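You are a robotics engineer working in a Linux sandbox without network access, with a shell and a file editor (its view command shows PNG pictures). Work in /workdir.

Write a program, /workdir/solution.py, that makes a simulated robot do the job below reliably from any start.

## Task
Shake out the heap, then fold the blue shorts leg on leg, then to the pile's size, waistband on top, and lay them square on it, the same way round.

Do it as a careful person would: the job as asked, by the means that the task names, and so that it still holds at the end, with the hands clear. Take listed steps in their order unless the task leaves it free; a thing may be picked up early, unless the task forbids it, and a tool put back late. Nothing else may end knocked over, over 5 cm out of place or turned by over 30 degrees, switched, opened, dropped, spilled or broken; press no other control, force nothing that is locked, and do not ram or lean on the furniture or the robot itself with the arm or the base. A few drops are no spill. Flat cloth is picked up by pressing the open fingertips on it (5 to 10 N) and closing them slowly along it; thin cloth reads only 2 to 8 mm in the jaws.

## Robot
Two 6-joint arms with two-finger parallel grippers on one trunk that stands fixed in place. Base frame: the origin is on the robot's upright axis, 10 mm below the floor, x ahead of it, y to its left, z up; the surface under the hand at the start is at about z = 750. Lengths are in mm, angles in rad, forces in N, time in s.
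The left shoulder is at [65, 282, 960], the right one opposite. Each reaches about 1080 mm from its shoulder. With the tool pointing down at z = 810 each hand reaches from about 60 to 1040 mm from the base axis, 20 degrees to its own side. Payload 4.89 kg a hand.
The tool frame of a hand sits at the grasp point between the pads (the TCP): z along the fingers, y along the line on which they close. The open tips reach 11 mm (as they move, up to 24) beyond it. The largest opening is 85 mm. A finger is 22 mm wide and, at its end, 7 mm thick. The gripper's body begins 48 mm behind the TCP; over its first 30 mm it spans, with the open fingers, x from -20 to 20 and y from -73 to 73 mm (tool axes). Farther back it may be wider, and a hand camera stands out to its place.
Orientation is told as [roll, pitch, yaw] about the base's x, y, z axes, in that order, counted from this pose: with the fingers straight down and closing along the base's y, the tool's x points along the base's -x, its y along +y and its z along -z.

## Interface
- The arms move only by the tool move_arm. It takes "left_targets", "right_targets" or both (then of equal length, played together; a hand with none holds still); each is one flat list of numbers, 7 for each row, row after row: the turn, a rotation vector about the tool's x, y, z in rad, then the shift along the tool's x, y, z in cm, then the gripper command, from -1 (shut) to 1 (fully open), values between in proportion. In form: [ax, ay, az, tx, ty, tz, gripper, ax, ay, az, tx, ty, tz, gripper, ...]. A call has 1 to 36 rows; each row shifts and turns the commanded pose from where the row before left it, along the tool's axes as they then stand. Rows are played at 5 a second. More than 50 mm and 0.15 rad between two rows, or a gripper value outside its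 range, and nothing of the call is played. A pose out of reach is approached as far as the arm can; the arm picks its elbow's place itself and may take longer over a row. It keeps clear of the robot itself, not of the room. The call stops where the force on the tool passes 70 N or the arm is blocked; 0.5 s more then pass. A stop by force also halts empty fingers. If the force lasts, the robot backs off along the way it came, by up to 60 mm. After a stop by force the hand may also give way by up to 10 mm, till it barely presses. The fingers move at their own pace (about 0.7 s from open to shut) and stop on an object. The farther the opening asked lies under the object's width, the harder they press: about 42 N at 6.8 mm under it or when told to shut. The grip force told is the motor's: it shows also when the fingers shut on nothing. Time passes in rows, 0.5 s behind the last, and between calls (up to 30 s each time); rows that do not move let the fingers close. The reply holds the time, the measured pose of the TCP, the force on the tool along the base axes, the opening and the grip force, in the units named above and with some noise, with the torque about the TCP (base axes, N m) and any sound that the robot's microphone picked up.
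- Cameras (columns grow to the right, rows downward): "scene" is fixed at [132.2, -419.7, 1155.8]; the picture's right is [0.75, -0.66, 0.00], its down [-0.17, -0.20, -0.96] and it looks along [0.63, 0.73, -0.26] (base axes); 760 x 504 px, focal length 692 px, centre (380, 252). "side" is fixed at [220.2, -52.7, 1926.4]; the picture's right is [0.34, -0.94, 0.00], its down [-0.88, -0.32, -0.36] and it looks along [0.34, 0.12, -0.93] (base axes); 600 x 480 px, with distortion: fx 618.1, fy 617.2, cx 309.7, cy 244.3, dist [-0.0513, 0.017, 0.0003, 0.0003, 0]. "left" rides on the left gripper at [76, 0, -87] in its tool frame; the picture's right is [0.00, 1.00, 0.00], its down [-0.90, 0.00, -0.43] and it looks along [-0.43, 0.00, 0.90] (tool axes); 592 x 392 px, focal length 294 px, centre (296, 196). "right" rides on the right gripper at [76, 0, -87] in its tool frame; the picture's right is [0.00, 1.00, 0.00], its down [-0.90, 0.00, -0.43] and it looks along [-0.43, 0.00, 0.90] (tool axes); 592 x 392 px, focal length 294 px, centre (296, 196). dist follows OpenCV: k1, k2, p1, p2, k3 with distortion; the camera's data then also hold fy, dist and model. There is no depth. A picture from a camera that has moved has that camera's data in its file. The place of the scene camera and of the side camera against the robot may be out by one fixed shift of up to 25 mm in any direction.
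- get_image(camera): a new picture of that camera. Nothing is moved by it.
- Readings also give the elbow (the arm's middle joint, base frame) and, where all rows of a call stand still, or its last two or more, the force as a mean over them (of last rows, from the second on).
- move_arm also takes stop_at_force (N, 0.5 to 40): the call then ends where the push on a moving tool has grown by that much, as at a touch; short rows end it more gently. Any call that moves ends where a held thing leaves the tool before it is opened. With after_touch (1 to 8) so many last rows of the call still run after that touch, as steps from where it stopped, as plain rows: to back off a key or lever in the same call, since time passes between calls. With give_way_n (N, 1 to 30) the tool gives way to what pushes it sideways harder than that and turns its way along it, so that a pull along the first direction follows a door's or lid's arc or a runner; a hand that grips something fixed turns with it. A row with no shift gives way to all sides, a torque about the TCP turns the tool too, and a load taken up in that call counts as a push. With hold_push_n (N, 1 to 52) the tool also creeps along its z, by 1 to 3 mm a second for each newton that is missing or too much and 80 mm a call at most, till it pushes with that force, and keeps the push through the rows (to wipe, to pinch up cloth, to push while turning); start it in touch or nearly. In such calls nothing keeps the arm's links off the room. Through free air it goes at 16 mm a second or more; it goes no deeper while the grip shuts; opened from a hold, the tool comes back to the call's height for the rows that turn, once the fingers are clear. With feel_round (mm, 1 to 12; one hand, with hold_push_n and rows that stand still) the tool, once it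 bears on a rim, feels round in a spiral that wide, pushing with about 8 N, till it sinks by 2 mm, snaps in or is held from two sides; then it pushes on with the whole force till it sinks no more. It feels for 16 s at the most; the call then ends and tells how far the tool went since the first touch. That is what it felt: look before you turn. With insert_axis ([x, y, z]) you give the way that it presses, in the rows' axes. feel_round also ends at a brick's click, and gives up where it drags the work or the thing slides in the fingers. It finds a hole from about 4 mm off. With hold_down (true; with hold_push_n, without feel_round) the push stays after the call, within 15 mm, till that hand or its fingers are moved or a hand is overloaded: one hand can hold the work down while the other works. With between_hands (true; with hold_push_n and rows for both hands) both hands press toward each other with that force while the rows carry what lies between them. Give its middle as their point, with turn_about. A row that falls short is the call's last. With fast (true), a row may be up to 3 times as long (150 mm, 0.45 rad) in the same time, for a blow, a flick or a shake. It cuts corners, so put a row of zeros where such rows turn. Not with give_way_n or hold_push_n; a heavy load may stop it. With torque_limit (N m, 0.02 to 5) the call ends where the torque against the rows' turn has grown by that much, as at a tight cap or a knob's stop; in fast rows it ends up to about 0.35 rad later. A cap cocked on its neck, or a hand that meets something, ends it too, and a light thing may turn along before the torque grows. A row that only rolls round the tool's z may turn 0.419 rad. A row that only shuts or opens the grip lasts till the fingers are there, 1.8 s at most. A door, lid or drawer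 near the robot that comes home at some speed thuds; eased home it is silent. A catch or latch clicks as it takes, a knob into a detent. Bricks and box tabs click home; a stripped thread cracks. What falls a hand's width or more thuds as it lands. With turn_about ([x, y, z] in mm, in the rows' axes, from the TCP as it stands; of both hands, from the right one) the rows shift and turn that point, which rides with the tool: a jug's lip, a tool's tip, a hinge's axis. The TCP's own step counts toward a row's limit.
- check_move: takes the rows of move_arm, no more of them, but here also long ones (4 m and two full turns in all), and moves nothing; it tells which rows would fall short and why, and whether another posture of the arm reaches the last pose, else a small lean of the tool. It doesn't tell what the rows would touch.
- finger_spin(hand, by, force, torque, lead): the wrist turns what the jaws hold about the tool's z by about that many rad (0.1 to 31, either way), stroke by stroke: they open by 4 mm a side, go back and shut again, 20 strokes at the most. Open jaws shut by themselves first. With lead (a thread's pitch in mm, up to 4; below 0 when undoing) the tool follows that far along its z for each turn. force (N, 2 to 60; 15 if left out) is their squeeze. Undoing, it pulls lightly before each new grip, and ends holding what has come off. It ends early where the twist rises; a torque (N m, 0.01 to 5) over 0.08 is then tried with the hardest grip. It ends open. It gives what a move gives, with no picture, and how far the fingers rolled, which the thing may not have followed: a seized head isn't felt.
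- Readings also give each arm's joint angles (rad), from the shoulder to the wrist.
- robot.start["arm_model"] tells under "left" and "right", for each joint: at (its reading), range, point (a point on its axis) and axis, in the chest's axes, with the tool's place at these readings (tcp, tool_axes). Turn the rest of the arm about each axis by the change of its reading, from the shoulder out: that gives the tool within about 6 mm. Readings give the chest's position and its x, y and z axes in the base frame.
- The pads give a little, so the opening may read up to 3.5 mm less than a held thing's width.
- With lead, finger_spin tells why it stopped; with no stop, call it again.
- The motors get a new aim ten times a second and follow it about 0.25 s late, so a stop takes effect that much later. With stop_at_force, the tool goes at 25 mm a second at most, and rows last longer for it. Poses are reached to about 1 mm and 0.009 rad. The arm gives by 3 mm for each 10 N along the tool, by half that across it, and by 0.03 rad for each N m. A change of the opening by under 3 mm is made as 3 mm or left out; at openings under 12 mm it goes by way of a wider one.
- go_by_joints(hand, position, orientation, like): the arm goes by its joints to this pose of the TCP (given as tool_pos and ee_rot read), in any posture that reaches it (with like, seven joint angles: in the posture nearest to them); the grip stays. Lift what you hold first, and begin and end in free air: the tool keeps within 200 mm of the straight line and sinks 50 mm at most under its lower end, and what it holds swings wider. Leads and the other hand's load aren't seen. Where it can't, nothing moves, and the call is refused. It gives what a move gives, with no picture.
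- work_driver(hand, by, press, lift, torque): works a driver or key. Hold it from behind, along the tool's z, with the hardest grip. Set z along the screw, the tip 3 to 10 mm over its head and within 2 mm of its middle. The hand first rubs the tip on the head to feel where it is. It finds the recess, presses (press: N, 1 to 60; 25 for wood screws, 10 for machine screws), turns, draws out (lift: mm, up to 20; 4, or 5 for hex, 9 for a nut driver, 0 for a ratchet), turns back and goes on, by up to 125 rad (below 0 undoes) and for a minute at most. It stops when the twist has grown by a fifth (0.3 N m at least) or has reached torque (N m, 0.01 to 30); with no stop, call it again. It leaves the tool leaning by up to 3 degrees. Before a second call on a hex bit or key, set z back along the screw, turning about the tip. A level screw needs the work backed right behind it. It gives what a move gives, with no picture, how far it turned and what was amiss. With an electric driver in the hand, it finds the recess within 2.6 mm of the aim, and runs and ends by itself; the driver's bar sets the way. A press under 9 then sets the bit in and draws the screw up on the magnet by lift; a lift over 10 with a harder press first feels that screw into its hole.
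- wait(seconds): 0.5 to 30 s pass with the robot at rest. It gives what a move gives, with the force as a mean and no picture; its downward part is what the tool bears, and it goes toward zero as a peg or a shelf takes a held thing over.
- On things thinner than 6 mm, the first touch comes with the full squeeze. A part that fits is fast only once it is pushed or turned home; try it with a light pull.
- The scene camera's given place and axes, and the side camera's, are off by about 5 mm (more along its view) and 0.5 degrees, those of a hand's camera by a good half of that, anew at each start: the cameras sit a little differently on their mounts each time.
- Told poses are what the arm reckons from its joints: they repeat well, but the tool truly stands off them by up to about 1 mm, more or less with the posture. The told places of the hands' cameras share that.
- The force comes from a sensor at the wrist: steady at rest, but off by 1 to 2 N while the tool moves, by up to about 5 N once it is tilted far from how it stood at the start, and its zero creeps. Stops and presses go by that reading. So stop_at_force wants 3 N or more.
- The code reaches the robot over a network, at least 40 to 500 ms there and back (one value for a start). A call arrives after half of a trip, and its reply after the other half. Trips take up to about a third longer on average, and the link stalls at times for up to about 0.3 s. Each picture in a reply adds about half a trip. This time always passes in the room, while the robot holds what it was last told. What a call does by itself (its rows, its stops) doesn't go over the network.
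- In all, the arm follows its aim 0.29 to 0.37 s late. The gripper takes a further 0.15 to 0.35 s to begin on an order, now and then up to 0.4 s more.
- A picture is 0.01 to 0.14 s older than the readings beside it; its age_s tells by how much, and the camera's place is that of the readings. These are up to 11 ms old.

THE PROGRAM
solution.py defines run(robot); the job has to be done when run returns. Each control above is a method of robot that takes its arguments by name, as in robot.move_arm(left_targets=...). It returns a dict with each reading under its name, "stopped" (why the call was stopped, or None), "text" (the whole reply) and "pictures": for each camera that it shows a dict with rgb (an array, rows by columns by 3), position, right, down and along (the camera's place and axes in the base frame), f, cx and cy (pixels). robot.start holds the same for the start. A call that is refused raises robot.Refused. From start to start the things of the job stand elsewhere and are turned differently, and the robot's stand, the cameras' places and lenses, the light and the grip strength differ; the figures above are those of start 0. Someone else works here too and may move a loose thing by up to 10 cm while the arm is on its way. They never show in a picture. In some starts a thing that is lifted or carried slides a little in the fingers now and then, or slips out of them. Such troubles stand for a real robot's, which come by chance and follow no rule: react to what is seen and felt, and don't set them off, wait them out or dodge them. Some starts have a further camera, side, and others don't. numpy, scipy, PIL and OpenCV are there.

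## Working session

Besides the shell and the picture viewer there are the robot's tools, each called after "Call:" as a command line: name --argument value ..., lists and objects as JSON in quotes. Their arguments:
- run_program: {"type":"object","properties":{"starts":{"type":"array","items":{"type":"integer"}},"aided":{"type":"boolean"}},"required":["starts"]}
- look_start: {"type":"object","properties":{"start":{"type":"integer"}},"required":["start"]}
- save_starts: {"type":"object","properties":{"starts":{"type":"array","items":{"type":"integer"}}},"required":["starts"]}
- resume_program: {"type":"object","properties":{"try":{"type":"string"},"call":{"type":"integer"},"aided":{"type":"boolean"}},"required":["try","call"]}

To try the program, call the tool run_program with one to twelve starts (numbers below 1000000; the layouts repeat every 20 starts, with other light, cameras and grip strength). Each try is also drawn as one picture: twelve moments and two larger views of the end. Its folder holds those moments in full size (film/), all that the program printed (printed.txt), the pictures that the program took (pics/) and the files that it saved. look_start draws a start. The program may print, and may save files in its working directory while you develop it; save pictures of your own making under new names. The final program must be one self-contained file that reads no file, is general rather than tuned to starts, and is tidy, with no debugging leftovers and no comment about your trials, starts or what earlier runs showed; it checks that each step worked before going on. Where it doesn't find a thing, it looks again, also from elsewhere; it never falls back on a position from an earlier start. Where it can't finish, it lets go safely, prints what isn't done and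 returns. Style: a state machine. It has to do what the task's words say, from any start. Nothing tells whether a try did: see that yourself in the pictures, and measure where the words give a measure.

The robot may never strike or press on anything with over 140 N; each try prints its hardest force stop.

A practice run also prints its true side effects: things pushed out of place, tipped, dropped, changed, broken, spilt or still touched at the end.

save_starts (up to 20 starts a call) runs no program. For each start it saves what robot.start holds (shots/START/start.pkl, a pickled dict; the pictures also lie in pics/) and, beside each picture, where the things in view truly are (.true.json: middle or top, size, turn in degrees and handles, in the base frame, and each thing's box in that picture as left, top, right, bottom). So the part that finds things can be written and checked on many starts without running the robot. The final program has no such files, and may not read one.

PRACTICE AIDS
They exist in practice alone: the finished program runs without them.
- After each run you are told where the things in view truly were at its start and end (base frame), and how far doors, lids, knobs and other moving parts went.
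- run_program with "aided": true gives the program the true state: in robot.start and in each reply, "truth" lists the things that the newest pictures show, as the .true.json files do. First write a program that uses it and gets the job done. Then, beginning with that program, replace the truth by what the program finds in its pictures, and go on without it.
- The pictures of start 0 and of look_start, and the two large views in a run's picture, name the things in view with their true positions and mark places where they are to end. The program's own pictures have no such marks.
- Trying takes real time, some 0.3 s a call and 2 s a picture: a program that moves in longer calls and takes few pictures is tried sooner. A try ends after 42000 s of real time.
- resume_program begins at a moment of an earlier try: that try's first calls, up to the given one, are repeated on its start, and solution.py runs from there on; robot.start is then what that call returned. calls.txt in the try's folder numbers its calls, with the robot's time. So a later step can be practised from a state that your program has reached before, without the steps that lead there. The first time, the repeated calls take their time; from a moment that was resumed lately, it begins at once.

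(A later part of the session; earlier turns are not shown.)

```bash
cd /workdir; ls; ls dev dev/p; wc -l dev/p/*.py dev/*.py
```

```text
dev
pics
runs
shots
solution.py
start0
v
dev:
base0.py
brief.py
e1.py
e2.py
e3.py
e4.py
e5.py
fake.py
hook.py
kin_test.py
lib.py
looks.py
mk.sh
mont.py
p
room0.py
room1.py
rooms.pkl
rooms.py
t1.py
t2.py
t3.py
t4.py
tint.py
vis.py

dev/p:
10_head.py
20_room.py
30_arms.py
40_see.py
45_shape.py
50_hands.py
   52 dev/p/10_head.py
  146 dev/p/20_room.py
  104 dev/p/30_arms.py
  142 dev/p/40_see.py
   51 dev/p/45_shape.py
  124 dev/p/50_hands.py
   50 dev/base0.py
   10 dev/brief.py
   66 dev/e1.py
   35 dev/e2.py
   43 dev/e3.py
   21 dev/e4.py
   65 dev/e5.py
   38 dev/fake.py
   39 dev/hook.py
   12 dev/kin_test.py
   37 dev/lib.py
   22 dev/looks.py
   15 dev/mont.py
   38 dev/room0.py
   17 dev/room1.py
   11 dev/rooms.py
   22 dev/t1.py
   11 dev/t2.py
   20 dev/t3.py
   11 dev/t4.py
   11 dev/tint.py
   36 dev/vis.py
 1249 total
```

```bash
cd /workdir/dev; cat p/10_head.py p/20_room.py p/30_arms.py
```

```text
"""Shake out a heap of blue shorts, fold them like the pile and lay them on it.

Lengths are in mm, angles in rad, forces in N.  Places are in the robot's base
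frame, except (u, v): the depth from the table's front edge and the distance
from its left end.  A hand's pose is [x, y, z, yaw, side lean, forward lean], where
(x, y, z) is the point at which the fingertips meet.
"""
import itertools

import cv2
import numpy as np
from scipy import ndimage, optimize
from scipy.spatial.transform import Rotation

HANDS = ("left", "right")
SIDE = {"left": 1.0, "right": -1.0}
OTHER = {"left": "right", "right": "left"}
UP = np.array([0.0, 0.0, 1.0])


class Trouble(Exception):
    """A step did not go as it should."""


def unit(v):
    return v / np.maximum(np.linalg.norm(v, axis=-1, keepdims=True), 1e-9)


def heading(angle):
    return np.array([np.cos(angle), np.sin(angle)])


def bearing(v):
    return np.arctan2(v[..., 1], v[..., 0])


def left_of(v):
    return np.stack([-v[..., 1], v[..., 0]], -1)


def turned(v, angle):
    return np.cos(angle) * v + np.sin(angle) * left_of(v)


def wrap(angle):
    return (angle + np.pi) % (2 * np.pi) - np.pi


def distance(a, b):
    return np.linalg.norm(np.asarray(a)[..., :2] - np.asarray(b)[..., :2], axis=-1)


# ------------------------------------------------------------ room and arms

class Room:
    """The alcove, placed by the table's front left corner, turn and height."""

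    DEPTH = 800
    # Fixed furniture as (lowest, highest) corners in (u, v, height over the table).
    SHELF = ((440, -500, 580), (1500, 2000, 2000))
    LETTER_BOXES = ((-110, 1155, 190), (475, 2000, 2000))

    def __init__(self, corner, yaw, z):
        self.corner, self.yaw, self.z = np.asarray(corner, float), yaw, z
        self.axes = np.array([heading(yaw), -left_of(heading(yaw))])

    def uv(self, xy):
        return (np.asarray(xy)[..., :2] - self.corner) @ self.axes.T

    def xy(self, u, v):
        return self.corner + np.stack([u, v], -1) @ self.axes

    def clearance(self, points):
        """How far points are from the walls, the shelf and the letter boxes."""
        p = np.concatenate([self.uv(points), points[..., 2:] - self.z], -1)
        gaps = [p[..., 1], self.DEPTH - p[..., 0]]
        for low, high in (self.SHELF, self.LETTER_BOXES):
            out = np.maximum(low - p, p - high)
            gaps.append(np.linalg.norm(np.maximum(out, 0), axis=-1) + np.minimum(out.max(-1), 0))
        return np.min(gaps, 0)


TOOL_DOWN = np.diag([-1.0, 1.0, -1.0])
TIP = 24.0
# Balls round the hand as (x, y, z, radius) in the tool's frame.
HAND_BALLS = np.array([
    [0, 0, -255, 45], [0, 0, -205, 42], [0, 0, -160, 42], [0, 0, -115, 42], [76, 0, -92, 27],
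    [-45, 0, -100, 24], [0, 36, -60, 30], [0, -36, -60, 30], [0, 20, -8, 24], [0, -20, -8, 24]], float)
# Balls along the upper arm, elbow, forearm and the two first wrist links: how many, how big.
LINK_BALLS = ((6, 56), (2, 60), (7, 44), (3, 44), (2, 44))
RADII = np.concatenate([np.full(n, r) for n, r in LINK_BALLS] + [HAND_BALLS[:, 3]])
UPPER_ARM, FOREARM, WRIST_OFFSET, WRIST_LINK, HAND_LENGTH = 425.0, 392.0, 134.0, 100.0, 242.0


def tool_axes(poses):
    """The tool's axes, as columns, at any array of poses."""
    flat = poses.reshape(-1, 6)
    lean = Rotation.from_rotvec(np.c_[flat[:, 4:], np.zeros(len(flat))])
    turn = Rotation.from_rotvec(flat[:, 3:4] * UP)
    return ((turn * lean).as_matrix() @ TOOL_DOWN).reshape(poses.shape[:-1] + (3, 3))


def grasp_point(poses):
    return poses[..., :3] - TIP * tool_axes(poses)[..., 2]


def arm_base(hand):
    return np.array([60.0, 420.0 * SIDE[hand], 960.0])


def arm_shape(hand, poses):
    """The centres of the arm's balls, elbow up, and how far the poses overtax its joints."""
    axes, base = tool_axes(poses), arm_base(hand)
    along = axes[..., 2]
    wrist3 = poses[..., :3] - (HAND_LENGTH + TIP) * along
    radius = distance(wrist3, base)
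    swing = bearing(wrist3 - base) + SIDE[hand] * np.arcsin(WRIST_OFFSET / np.maximum(radius, 140))
    out = np.stack([np.cos(swing), np.sin(swing), 0 * swing], -1)
    inward = SIDE[hand] * np.cross(out, UP)
    wrist2 = wrist3 - WRIST_LINK * SIDE[hand] * unit(np.cross(inward, along))
    wrist1 = wrist2 - WRIST_OFFSET * inward
    ahead, above = ((wrist1 - base) * out).sum(-1), wrist1[..., 2] - base[2]
    span = np.hypot(ahead, above)
    bend = (UPPER_ARM ** 2 + span ** 2 - FOREARM ** 2) / (2 * UPPER_ARM * span)
    rise = (np.arctan2(above, ahead) + np.arccos(np.clip(bend, -1, 1)))[..., None]
    elbow = base + UPPER_ARM * (np.cos(rise) * out + np.sin(rise) * UP)
    chain = [base + 138 * inward, elbow + 142 * inward, elbow + 12 * inward,
             wrist1 - 10 * inward, wrist2, wrist3]
    balls = [a + (b - a) * i / n
             for a, b, (n, _) in zip(chain, chain[1:], LINK_BALLS) for i in range(n)]
    in_hand = poses[..., None, :3] + (HAND_BALLS[:, :3] - TIP * UP) @ np.swapaxes(axes, -1, -2)
    strain = np.stack([span - 780, 185 - span, 225 - radius,
                       300 * (np.abs((inward * along).sum(-1)) - 0.85),
                       150 * (np.abs(poses[..., 3] - swing) - 2.7)], -1)
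    return np.concatenate([np.stack(balls, -2), in_hand], -2), strain


def ball_gaps(a, b, radii_a, radii_b):
    square = (a * a).sum(-1)[..., None] + (b * b).sum(-1)[..., None, :] - 2 * a @ np.swapaxes(b, -1, -2)
    return (np.sqrt(np.maximum(square, 0)) - radii_b).min(-1) - radii_a


def crowding(room, poses):
    """By how much pairs of poses (..., 2, 6) cut into each safety margin."""
    balls, parts = [], []
    for i, hand in enumerate(HANDS):
        own, strain = arm_shape(hand, poses[..., i, :])
        balls.append(own)
        parts += [strain, 28 + RADII - room.clearance(own),
                  room.z + 45 + RADII[:-4] - own[..., :-4, 2],
                  30 - ball_gaps(own[..., -7:, :], own[..., :13, :], RADII[-7:], RADII[:13])]
    parts.append(36 - ball_gaps(*balls, RADII, RADII))
    return np.maximum(np.concatenate(parts, -1), 0)


TOLERATED = 13
PER_UNIT = np.array([1, 1, 1, 200, 200, 200.0])
MAX_BEND = np.array([400, 400, 400, 1.0, 1.35, 1.35])


def ease(room, poses, free):
    """Bend a path (rows, 2, 6) in its free entries till the arms have room.

    Returns the path and the deepest cut into a margin that is left.
    """
    free = np.broadcast_to(free, poses.shape)
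    worst = crowding(room, poses).max()
    if worst < 2 or not free.any():
        return poses, worst
    entries = np.argwhere(free.any(0))
    nudges = np.zeros((len(entries) + 1, 1, 2, 6))
    nudges[np.arange(len(entries)) + 1, 0, entries[:, 0], entries[:, 1]] = 0.05

    def bend_of(x):
        bend = np.zeros(poses.shape)
        bend[free] = x
        return bend

    def cost(x):
        bend = bend_of(x)
        cuts = (crowding(room, poses + (bend + nudges) / PER_UNIT) ** 2).sum(-1)
        steps = np.diff(bend, axis=0)
        slope = 0.01 * bend
        slope[1:] += 0.3 * steps
        slope[:-1] -= 0.3 * steps
        slope[:, entries[:, 0], entries[:, 1]] += (cuts[1:] - cuts[0]).T / 0.05
        return cuts[0].sum() + 0.005 * (bend ** 2).sum() + 0.15 * (steps ** 2).sum(), slope[free]

    high = np.broadcast_to(MAX_BEND * PER_UNIT, poses.shape)
    low = -high
    low[..., 2] = np.minimum(room.z + 130 - poses[..., 2], 0)
    found = optimize.minimize(cost, np.zeros(free.sum()), jac=True, method="L-BFGS-B",
                              bounds=np.c_[low[free], high[free]],
                              options={"maxiter": 40, "ftol": 1e-3})
    poses = poses + bend_of(found.x) / PER_UNIT
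    return poses, crowding(room, poses).max()


OPEN = 85.0
LEANS = np.array([0, 0, 0, 0, 1, 1], bool)


def tip_rise(opening):
    """How far the fingertips draw back as they open."""
    return 13.0 * (opening / OPEN) ** 2.3


def glide(keys, step, turn=0.12):
    """Rows through key poses, easing in at the start and out at the end."""
    keys = np.asarray(keys, float)
    change = np.diff(keys, axis=0)
    rows = np.maximum(np.linalg.norm(change[..., :3], axis=-1) / step,
                      np.linalg.norm(change[..., 3:], axis=-1) / turn).max(-1)
    at = np.r_[0, np.cumsum(rows + 1e-6)]
    pace = np.r_[0.5, np.ones(max(int(np.ceil(at[-1])) - 1, 0)), 0.5]
    wanted = np.cumsum(pace) * at[-1] / pace.sum()
    columns = [np.interp(wanted, at, c) for c in keys.reshape(len(keys), -1).T]
    return np.array(columns).T.reshape(-1, 2, 6)


class Arms:
    """Moves both arms along absolute paths and keeps their latest readings."""

    def __init__(self, robot):
        self.robot, self.reading, self.room = robot, robot.start, None
        self.pose = np.array([self.measured(hand) for hand in HANDS])
        self.grip = np.array([0.0 if self.reading[hand + "_finger_force"] > 5
                              else min(self.opening(i), OPEN) for i, hand in enumerate(HANDS)])

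    def measured(self, hand):
        place = np.array(self.reading[hand + "_tool_pos"], float)
        turn = Rotation.from_euler("xyz", self.reading[hand + "_ee_rot"])
        swing = -SIDE[hand] * self.reading[hand + "_joint angles"][0]
        yaw = swing + wrap(2 * np.arctan2(*turn.as_quat()[2:]) - swing)
        return np.r_[place - TIP * turn.apply(UP), yaw, (Rotation.from_rotvec(-yaw * UP) * turn).as_rotvec()[:2]]

    def opening(self, i):
        return self.reading[HANDS[i] + "_opening"]

    def force(self, i):
        return np.array(self.reading[HANDS[i] + "_contact_force"], float)

    def play(self, path, grips=None, hands=None, **options):
        """Run rows of poses and openings; returns why the robot stopped, if it did."""
        grips = np.broadcast_to(self.grip if grips is None else grips, (len(path), 2))
        if hands is None:
            hands = [i for i in (0, 1) if np.abs(path[:, i] - self.pose[i]).max() > 1e-3
                     or np.abs(grips[:, i] - self.grip[i]).max() > 0.5] or [0, 1]
        for first in range(0, len(path), 36):
            poses = np.concatenate([self.pose[None], path[first:first + 36]])
            openings, targets = grips[first:first + 36], {}
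            for i in hands:
                turns = Rotation.from_matrix(tool_axes(poses[:, i]))
                back = turns[:-1].inv()
                rows = np.c_[(back * turns[1:]).as_rotvec(),
                             back.apply(np.diff(grasp_point(poses[:, i]), axis=0)) / 10,
                             2 * openings[:, i] / OPEN - 1]
                targets[HANDS[i] + "_targets"] = rows.ravel().tolist()
                if (np.linalg.norm(rows[:, :6].reshape(-1, 2, 3), axis=-1) > (0.148, 4.95)).any():
                    options["fast"] = True
            self.reading = self.robot.move_arm(**targets, **options)
            stopped = self.reading["stopped"]
            self.pose, self.grip = poses[-1].copy(), openings[-1].astype(float)
            for i in hands:
                there = self.measured(HANDS[i])
                off = np.abs((there - self.pose[i]) * PER_UNIT).max()
                if stopped or "hold_push_n" in options or off > 3 + np.linalg.norm(self.force(i)):
                    self.pose[i] = there - np.r_[0.25 * self.force(i), 0, 0, 0]
            if stopped:
                return stopped
        return None

    def route(self, goal):
        """A path for empty hands to a pair of poses, bent round what is in the way."""
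        best = None
        for lift in ((0, 0), (0, 150), (150, 0)):
            middle = (self.pose + goal) / 2
            middle[:, 2] += lift
            path = np.concatenate([self.pose[None], glide([self.pose, middle, goal], 65, 0.2)])
            free = np.ones(path.shape, bool)
            free[[0, -1]] = False
            path, _ = ease(self.room, path, free)
            path = glide(path, 75, 0.24)
            worst = crowding(self.room, glide(path, 25, 0.08)).max()
            if best is None or worst < best[1]:
                best = path, worst
            if worst < TOLERATED:
                break
        return best

    def travel(self, goal, grips=None):
        path, worst = self.route(goal)
        if worst > TOLERATED + 8:
            raise Trouble("there is no clear way for the arms")
        stopped = self.play(path, grips)
        if stopped:
            raise Trouble(stopped)

    def still(self, rows):
        return np.repeat(self.pose[None], rows, 0)
```

```bash
cd /workdir/dev; cat p/40_see.py p/45_shape.py p/50_hands.py
```

```text
# ------------------------------------------------------------------- seeing

CELL = 2.0
GRID_ORIGIN = np.array([140.0, -760.0])
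GRID = GRID_ORIGIN + CELL * np.stack(np.mgrid[:480, :750], -1)
# What the open fingers hide from the hand's own camera: boxes in the tool's frame.
FINGER_BOXES = (((-16, 16), (37, 62), (-35, 15)), ((-22, 24), (28, 80), (-75, -26)),
                ((-22, 24), (0, 30), (-75, -50)))


def cell_of(xy):
    return np.clip((np.asarray(xy)[..., :2] - GRID_ORIGIN) / CELL, 0, np.array(GRID.shape[:2]) - 1)


def sample(field, xy):
    """The values of a map of the table at any places."""
    return ndimage.map_coordinates(np.asarray(field, np.float32),
                                   np.moveaxis(cell_of(xy), -1, 0), order=1)


def disc(radius):
    size = 2 * int(round(radius / CELL)) + 1
    return cv2.getStructuringElement(cv2.MORPH_ELLIPSE, (size, size))


def morph(mask, operation, radius):
    return cv2.morphologyEx(mask.astype(np.uint8), operation, disc(radius)) > 0


def largest(mask):
    labels, count = ndimage.label(mask)
    return labels == 1 + np.argmax(np.bincount(labels.ravel())[1:]) if count else mask


def signed_distance(mask):
    """How far each cell lies outside a region; negative inside."""
    inside, outside = (cv2.distanceTransform(m.astype(np.uint8), cv2.DIST_L2, 0) for m in (mask, ~mask))
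    return CELL * np.where(mask, 0.5 - inside, outside - 0.5)


def outline(mask):
    """A region's border as places CELL apart, anticlockwise."""
    contours, _ = cv2.findContours(mask.astype(np.uint8), cv2.RETR_EXTERNAL, cv2.CHAIN_APPROX_NONE)
    ring = GRID_ORIGIN + CELL * max(contours, key=len)[:, 0, ::-1]
    ring = ndimage.gaussian_filter1d(ring, 1.0, axis=0, mode="wrap")
    if cv2.contourArea(ring.astype(np.float32), True) < 0:
        ring = ring[::-1]
    return along_line(np.r_[ring, ring[:1]], CELL)


def along_line(points, spacing):
    at = np.r_[0, np.cumsum(distance(points[1:], points[:-1]))]
    return np.stack([np.interp(np.arange(0, at[-1], spacing), at, c) for c in points.T], -1)


class View:
    """A picture of a hand's camera, with the parts that the robot hides."""

    def __init__(self, picture, hand, poses):
        self.origin = np.array(picture["position"], float)
        self.axes = np.array([picture[k] for k in ("right", "down", "along")], float)
        self.f, self.centre = picture["f"], np.array([picture["cx"], picture["cy"]]) - 0.5
        self.rgb = np.asarray(picture["rgb"], np.float32)
        self.clear = np.ones(self.rgb.shape[:2], np.uint8)
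        i = HANDS.index(hand)
        for box, side in itertools.product(FINGER_BOXES, (1, -1)):
            corners = np.array(list(itertools.product(*box))) * (1, side, 1)
            pixels = self.project(grasp_point(poses[i]) + corners @ tool_axes(poses[i]).T)
            cv2.fillConvexPoly(self.clear, cv2.convexHull(pixels.astype(np.int32)), 0)
        for ball, radius in zip(arm_shape(OTHER[hand], poses[1 - i])[0], RADII):
            offset = ball - self.origin
            depth, away = offset @ self.axes[2], np.linalg.norm(offset)
            if depth > 0.45 * away:
                cv2.circle(self.clear, self.project(ball).astype(int).tolist(),
                           int(self.f * (radius + 15) * away / depth ** 2), 0, -1)

    def project(self, points):
        local = (points - self.origin) @ self.axes.T
        return self.centre + self.f * local[..., :2] / np.maximum(local[..., 2:], 1.0)

    def plan(self, z, image=None):
        """The picture, or another of its size, laid on the level z of the table's map."""
        pixels = self.project(np.dstack([GRID, np.full(GRID.shape[:2], z)])).astype(np.float32)
        return cv2.remap(self.rgb if image is None else image.astype(np.float32),
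                         np.clip(pixels, -9, 9999), None, cv2.INTER_LINEAR)

    def shows(self, z):
        return self.plan(z, self.clear) > 0.99

    def tint(self, blur=0.7):
        """Log ratios red over green and green over blue."""
        return -np.diff(np.log(cv2.GaussianBlur(self.rgb, (0, 0), blur) + 4), axis=-1)

    def blue(self):
        """Where the picture shows the blue cloth, judged against its own bluest parts."""
        blueness = -self.tint().sum(-1)
        seen = blueness[self.clear > 0]
        cloth = np.median(seen[seen > np.percentile(seen, 99.5) - 0.22])
        return blueness > (cloth - 0.24 if cloth > 0.25 else 0.4)


def find_room(views, z):
    """Place the alcove by the front edge and the left end of the wooden top."""
    slopes, count = 0, 0
    for view in views:
        warmth = view.plan(z, view.rgb[..., 0] - view.rgb[..., 2])
        shown = morph(view.shows(z), cv2.MORPH_ERODE, 8)
        slopes = slopes + shown * np.array([ndimage.gaussian_filter(warmth, 2, order=order)
                                            for order in ((1, 0), (0, 1))])
        count = count + shown
    rise, fall = np.clip(slopes / np.maximum(count, 1) * [[[1]], [[-1]]], 0, 4)
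    fronts, ends = np.arange(160, 400, 2.0), np.arange(420, 735, 2.0)
    best = None
    for yaw in np.arange(-0.3, 0.3, 0.004):
        ahead, left = heading(yaw), left_of(heading(yaw))
        front = sample(rise, fronts[:, None, None] * ahead + np.arange(-400, 450, 15)[:, None] * left)
        end = sample(fall, ends[:, None, None] * left + np.arange(290, 1000, 12)[:, None] * ahead)
        front, end = front.mean(1), end.mean(1)
        if best is None or front.max() + end.max() > best[0] + best[1]:
            best = front.max(), end.max(), fronts[front.argmax()] * ahead + ends[end.argmax()] * left, yaw
    if min(best[:2]) < 0.8:
        raise Trouble("the table's edges are not to be seen")
    return Room(best[2], best[3], z)


def cloth_region(views, z):
    """Where every view that shows a place shows blue cloth there."""
    shown = np.array([view.shows(z) for view in views])
    blue = np.array([view.plan(z, view.blue()) > 0.5 for view in views])
    region = (blue | ~shown).all(0) & shown.any(0)
    return largest(morph(morph(region, cv2.MORPH_CLOSE, 2), cv2.MORPH_OPEN, 4))


def tips(ring, arm=45):
    """The corners of an outline, sharpest first: (place, direction outward, angle)."""
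    k = int(arm / CELL)
    before, after = unit(np.roll(ring, k, 0) - ring), unit(np.roll(ring, -k, 0) - ring)
    angle = (bearing(before) - bearing(after)) % (2 * np.pi)
    peaks = np.flatnonzero((angle == ndimage.minimum_filter1d(angle, 2 * k, mode="wrap")) & (angle < 2.7))
    return [(ring[i], -unit(before[i] + after[i]), angle[i]) for i in peaks[np.argsort(angle[peaks])]]


# ------------------------------------------------------- the shorts' pattern

# Half of the flat shorts as (down from the waist, out from the middle).
HALF = np.array([[0, 0], [0, 185], [45, 190], [115, 223], [165, 245], [215, 258], [315, 277],
                 [468, 301], [465, 47], [305, 18], [282, 0]], float)
WHOLE = np.r_[HALF, HALF[-2:0:-1] * (1, -1)]


class Frame:
    """Where a pattern lies: its origin, and the direction from the hems to the waist."""

    def __init__(self, x, y, angle):
        self.origin, self.angle = np.array([x, y]), angle
        self.up = heading(angle)
        self.right = -left_of(self.up)

    def at(self, points):
        return self.origin + np.asarray(points) @ [-self.up, self.right]

    def own(self, xy):
        return (xy - self.origin) @ np.transpose([-self.up, self.right])


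def filled(polygon):
    mask = np.zeros(GRID.shape[:2], np.uint8)
    return cv2.fillPoly(mask, [np.round(cell_of(polygon))[:, ::-1].astype(np.int32)], 1) > 0


def fit_pattern(pattern, region, angles):
    """Lay a pattern on a region: its frame and the share of its border that agrees."""
    border = along_line(np.r_[pattern, pattern[:1]], 10)
    gap = signed_distance(region)
    middle = Frame(*GRID[240, 375], 0)
    centre = middle.own(GRID[filled(middle.at(pattern))].mean(0))
    best = None
    for angle in angles:
        x = np.r_[GRID[region].mean(0) - Frame(0, 0, angle).at(centre), angle]
        for slack in (25, 6):
            found = optimize.least_squares(lambda p: sample(gap, Frame(*p).at(border)), x, loss="cauchy",
                                           f_scale=slack, x_scale=(1, 1, 0.004), max_nfev=25,
                                           jac=lambda p: np.transpose([
                                               (sample(gap, Frame(*p + step).at(border))
                                                - sample(gap, Frame(*p - step).at(border))) / (2 * step.sum())
                                               for step in np.diag([2, 2, 0.008])]))
            x = found.x
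        share = np.mean(np.exp(-(found.fun / 15) ** 2))
        if best is None or share > best[1]:
            best = Frame(*x), share
    return best


# ----------------------------------------------------------- handling cloth

LOOKOUT = np.array([[420, 170, 1355, 0, 0, 0.05], [420, -170, 1355, 0, 0, 0.05]], float)
PARKED = np.array([[330, 260, 1180, 0, 0, 0], [330, -280, 1180, 0, 0, 0]], float)
PRESS = 7.0


def waypoint(xy, height, across, lean=(0, 0)):
    """A place and height over the table, the line the jaws close on, and whither the wrist leans."""
    return np.r_[xy[:2], height, bearing(across), lean]


def by_any_hands(*tracks):
    return [dict(zip(hands, tracks)) for hands in itertools.permutations((0, 1), len(tracks))]


class Handler(Arms):
    """Looks at the table, and pinches, carries and lets go of cloth."""

    def views(self, hands=HANDS):
        poses = np.array([self.measured(hand) for hand in HANDS])
        return [View(self.robot.get_image(camera=hand)["pictures"][hand], hand, poses) for hand in hands]

    def look(self, poses=LOOKOUT):
        if np.abs((poses - self.pose) * PER_UNIT).max() > 5 or self.grip.min() < OPEN - 2:
            self.travel(ease(self.room, poses[None], True)[0][0], (OPEN, OPEN))
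        return self.views()

    def touch(self, i, xy):
        """The height of the bare table at a place, by touch."""
        goal = self.pose.copy()
        goal[i] = [*xy, self.room.z + 22, 0, 0, 0]
        self.travel(goal, (OPEN, OPEN))
        low = goal.copy()
        low[i, 2] -= 70
        if not self.play(glide([goal, low], 4), stop_at_force=4):
            raise Trouble("the table was not felt")
        self.play(self.still(2), hands=[i])
        z = self.measured(HANDS[i])[2] + tip_rise(OPEN)
        self.play(glide([self.pose, goal], 40))
        return z

    def plan(self, ways):
        """Choose among ways, each a track of waypoints by hand that begins on the cloth.

        Returns the hands and the key poses of the way that is easiest for the arms.
        """
        best = None
        for way in ways:
            hands = list(way)
            for flips in itertools.product((0, np.pi), repeat=len(way)):
                keys = np.tile(PARKED, (len(way[hands[0]]), 1, 1))
                free = np.ones(keys.shape, bool)
                for i, flip in zip(hands, flips):
                    keys[:, i] = self.poses_along(i, np.array(way[i]), flip)
                    free[:, i], free[0, i, 4] = LEANS, False
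                eased, worst = ease(self.room, keys, free)
                bend = np.abs(eased - keys)[:, hands, 4:]
                effort = worst / 10 + bend[0].max() + bend.max() + 0.1 * (keys[0, :, 3] ** 2).sum()
                if worst < TOLERATED and bend[0].max() < 0.8 and (best is None or effort < best[0]):
                    best = effort, hands, eased
        if best is None:
            raise Trouble("the arms have no room for the move")
        return best[1:]

    def poses_along(self, i, track, flip):
        yaw = np.unwrap(track[:, 3]) - np.pi / 2 + flip
        swing = bearing(track[:, :3] - arm_base(HANDS[i])).mean()
        yaw += swing + wrap(yaw.mean() - swing) - yaw.mean()
        lean = [left_of(turned(way, -angle)) for angle, way in zip(yaw, track[:, 4:])]
        return np.c_[track[:, :2], track[:, 2] + self.room.z, yaw, lean]

    def set_down(self, hands, stance, width, hover=90):
        """Bring the fingertips, opened so wide, down on the places of a stance."""
        low = stance.copy()
        low[hands, :3] += tip_rise(width) * tool_axes(stance[hands])[..., 2]
        low[hands, 2] += 11 * np.abs(np.sin(stance[hands, 5]))
        high, free, grips = low.copy(), np.ones((2, 6), bool), self.grip.copy()
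        high[hands, 2] += hover
        free[hands], grips[hands] = LEANS, width
        self.travel(ease(self.room, high[None], free)[0][0], grips)
        low = np.where(free[:, :1], self.pose, low)
        near = low + (self.pose - low) * 20 / hover
        self.play(np.r_[glide([self.pose, near], 45), glide([near, low], 20)], hands=hands)

    def pinch(self, hands, stance, width, hover=90, press=PRESS):
        """Press the fingertips on the cloth and close them along it."""
        self.set_down(hands, stance, width, hover)
        shares = np.array([1, 1, 0.75, 0.5, 0.25, 0])
        grips = np.tile(self.grip, (len(shares), 1))
        grips[:, hands] *= shares[:, None]
        self.play(self.still(len(shares)), grips, hands, hold_push_n=press)
        return self.holds(hands)

    def holds(self, hands):
        return all(self.opening(i) > 1.2 for i in hands)

    def carry(self, hands, keys, step=48, turn=0.14, **options):
        """Take held cloth through key poses; the hands lean and the idle arm gives way as needed."""
        path = np.concatenate([self.pose[None], glide([self.pose, *keys], step, turn)])
        free = np.ones(path.shape, bool)
        free[:, hands] = LEANS
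        free[0] = False
        path, worst = ease(self.room, path, free)
        if worst > TOLERATED + 8:
            raise Trouble("there is no room to carry the shorts")
        return self.play(path[1:], **options)

    def shake(self, hands, stroke=90, times=2):
        drop = np.zeros((2, 6))
        drop[hands, 2] = -stroke
        return self.play(self.pose + np.array([1, 1, 0, 0] * times)[:, None, None] * drop, fast=True)

    def let_go(self, hands, width=40.0, away=(0.0, 0.0)):
        """Open the jaws, draw them off the cloth by a level step, and rise."""
        grips, off = self.grip.copy(), self.pose.copy()
        grips[hands] = width
        self.play(self.still(1), grips)
        off[hands, :2] += away
        clear = off.copy()
        clear[hands, 2] += 90
        self.carry(hands, [off, clear], 30)
```

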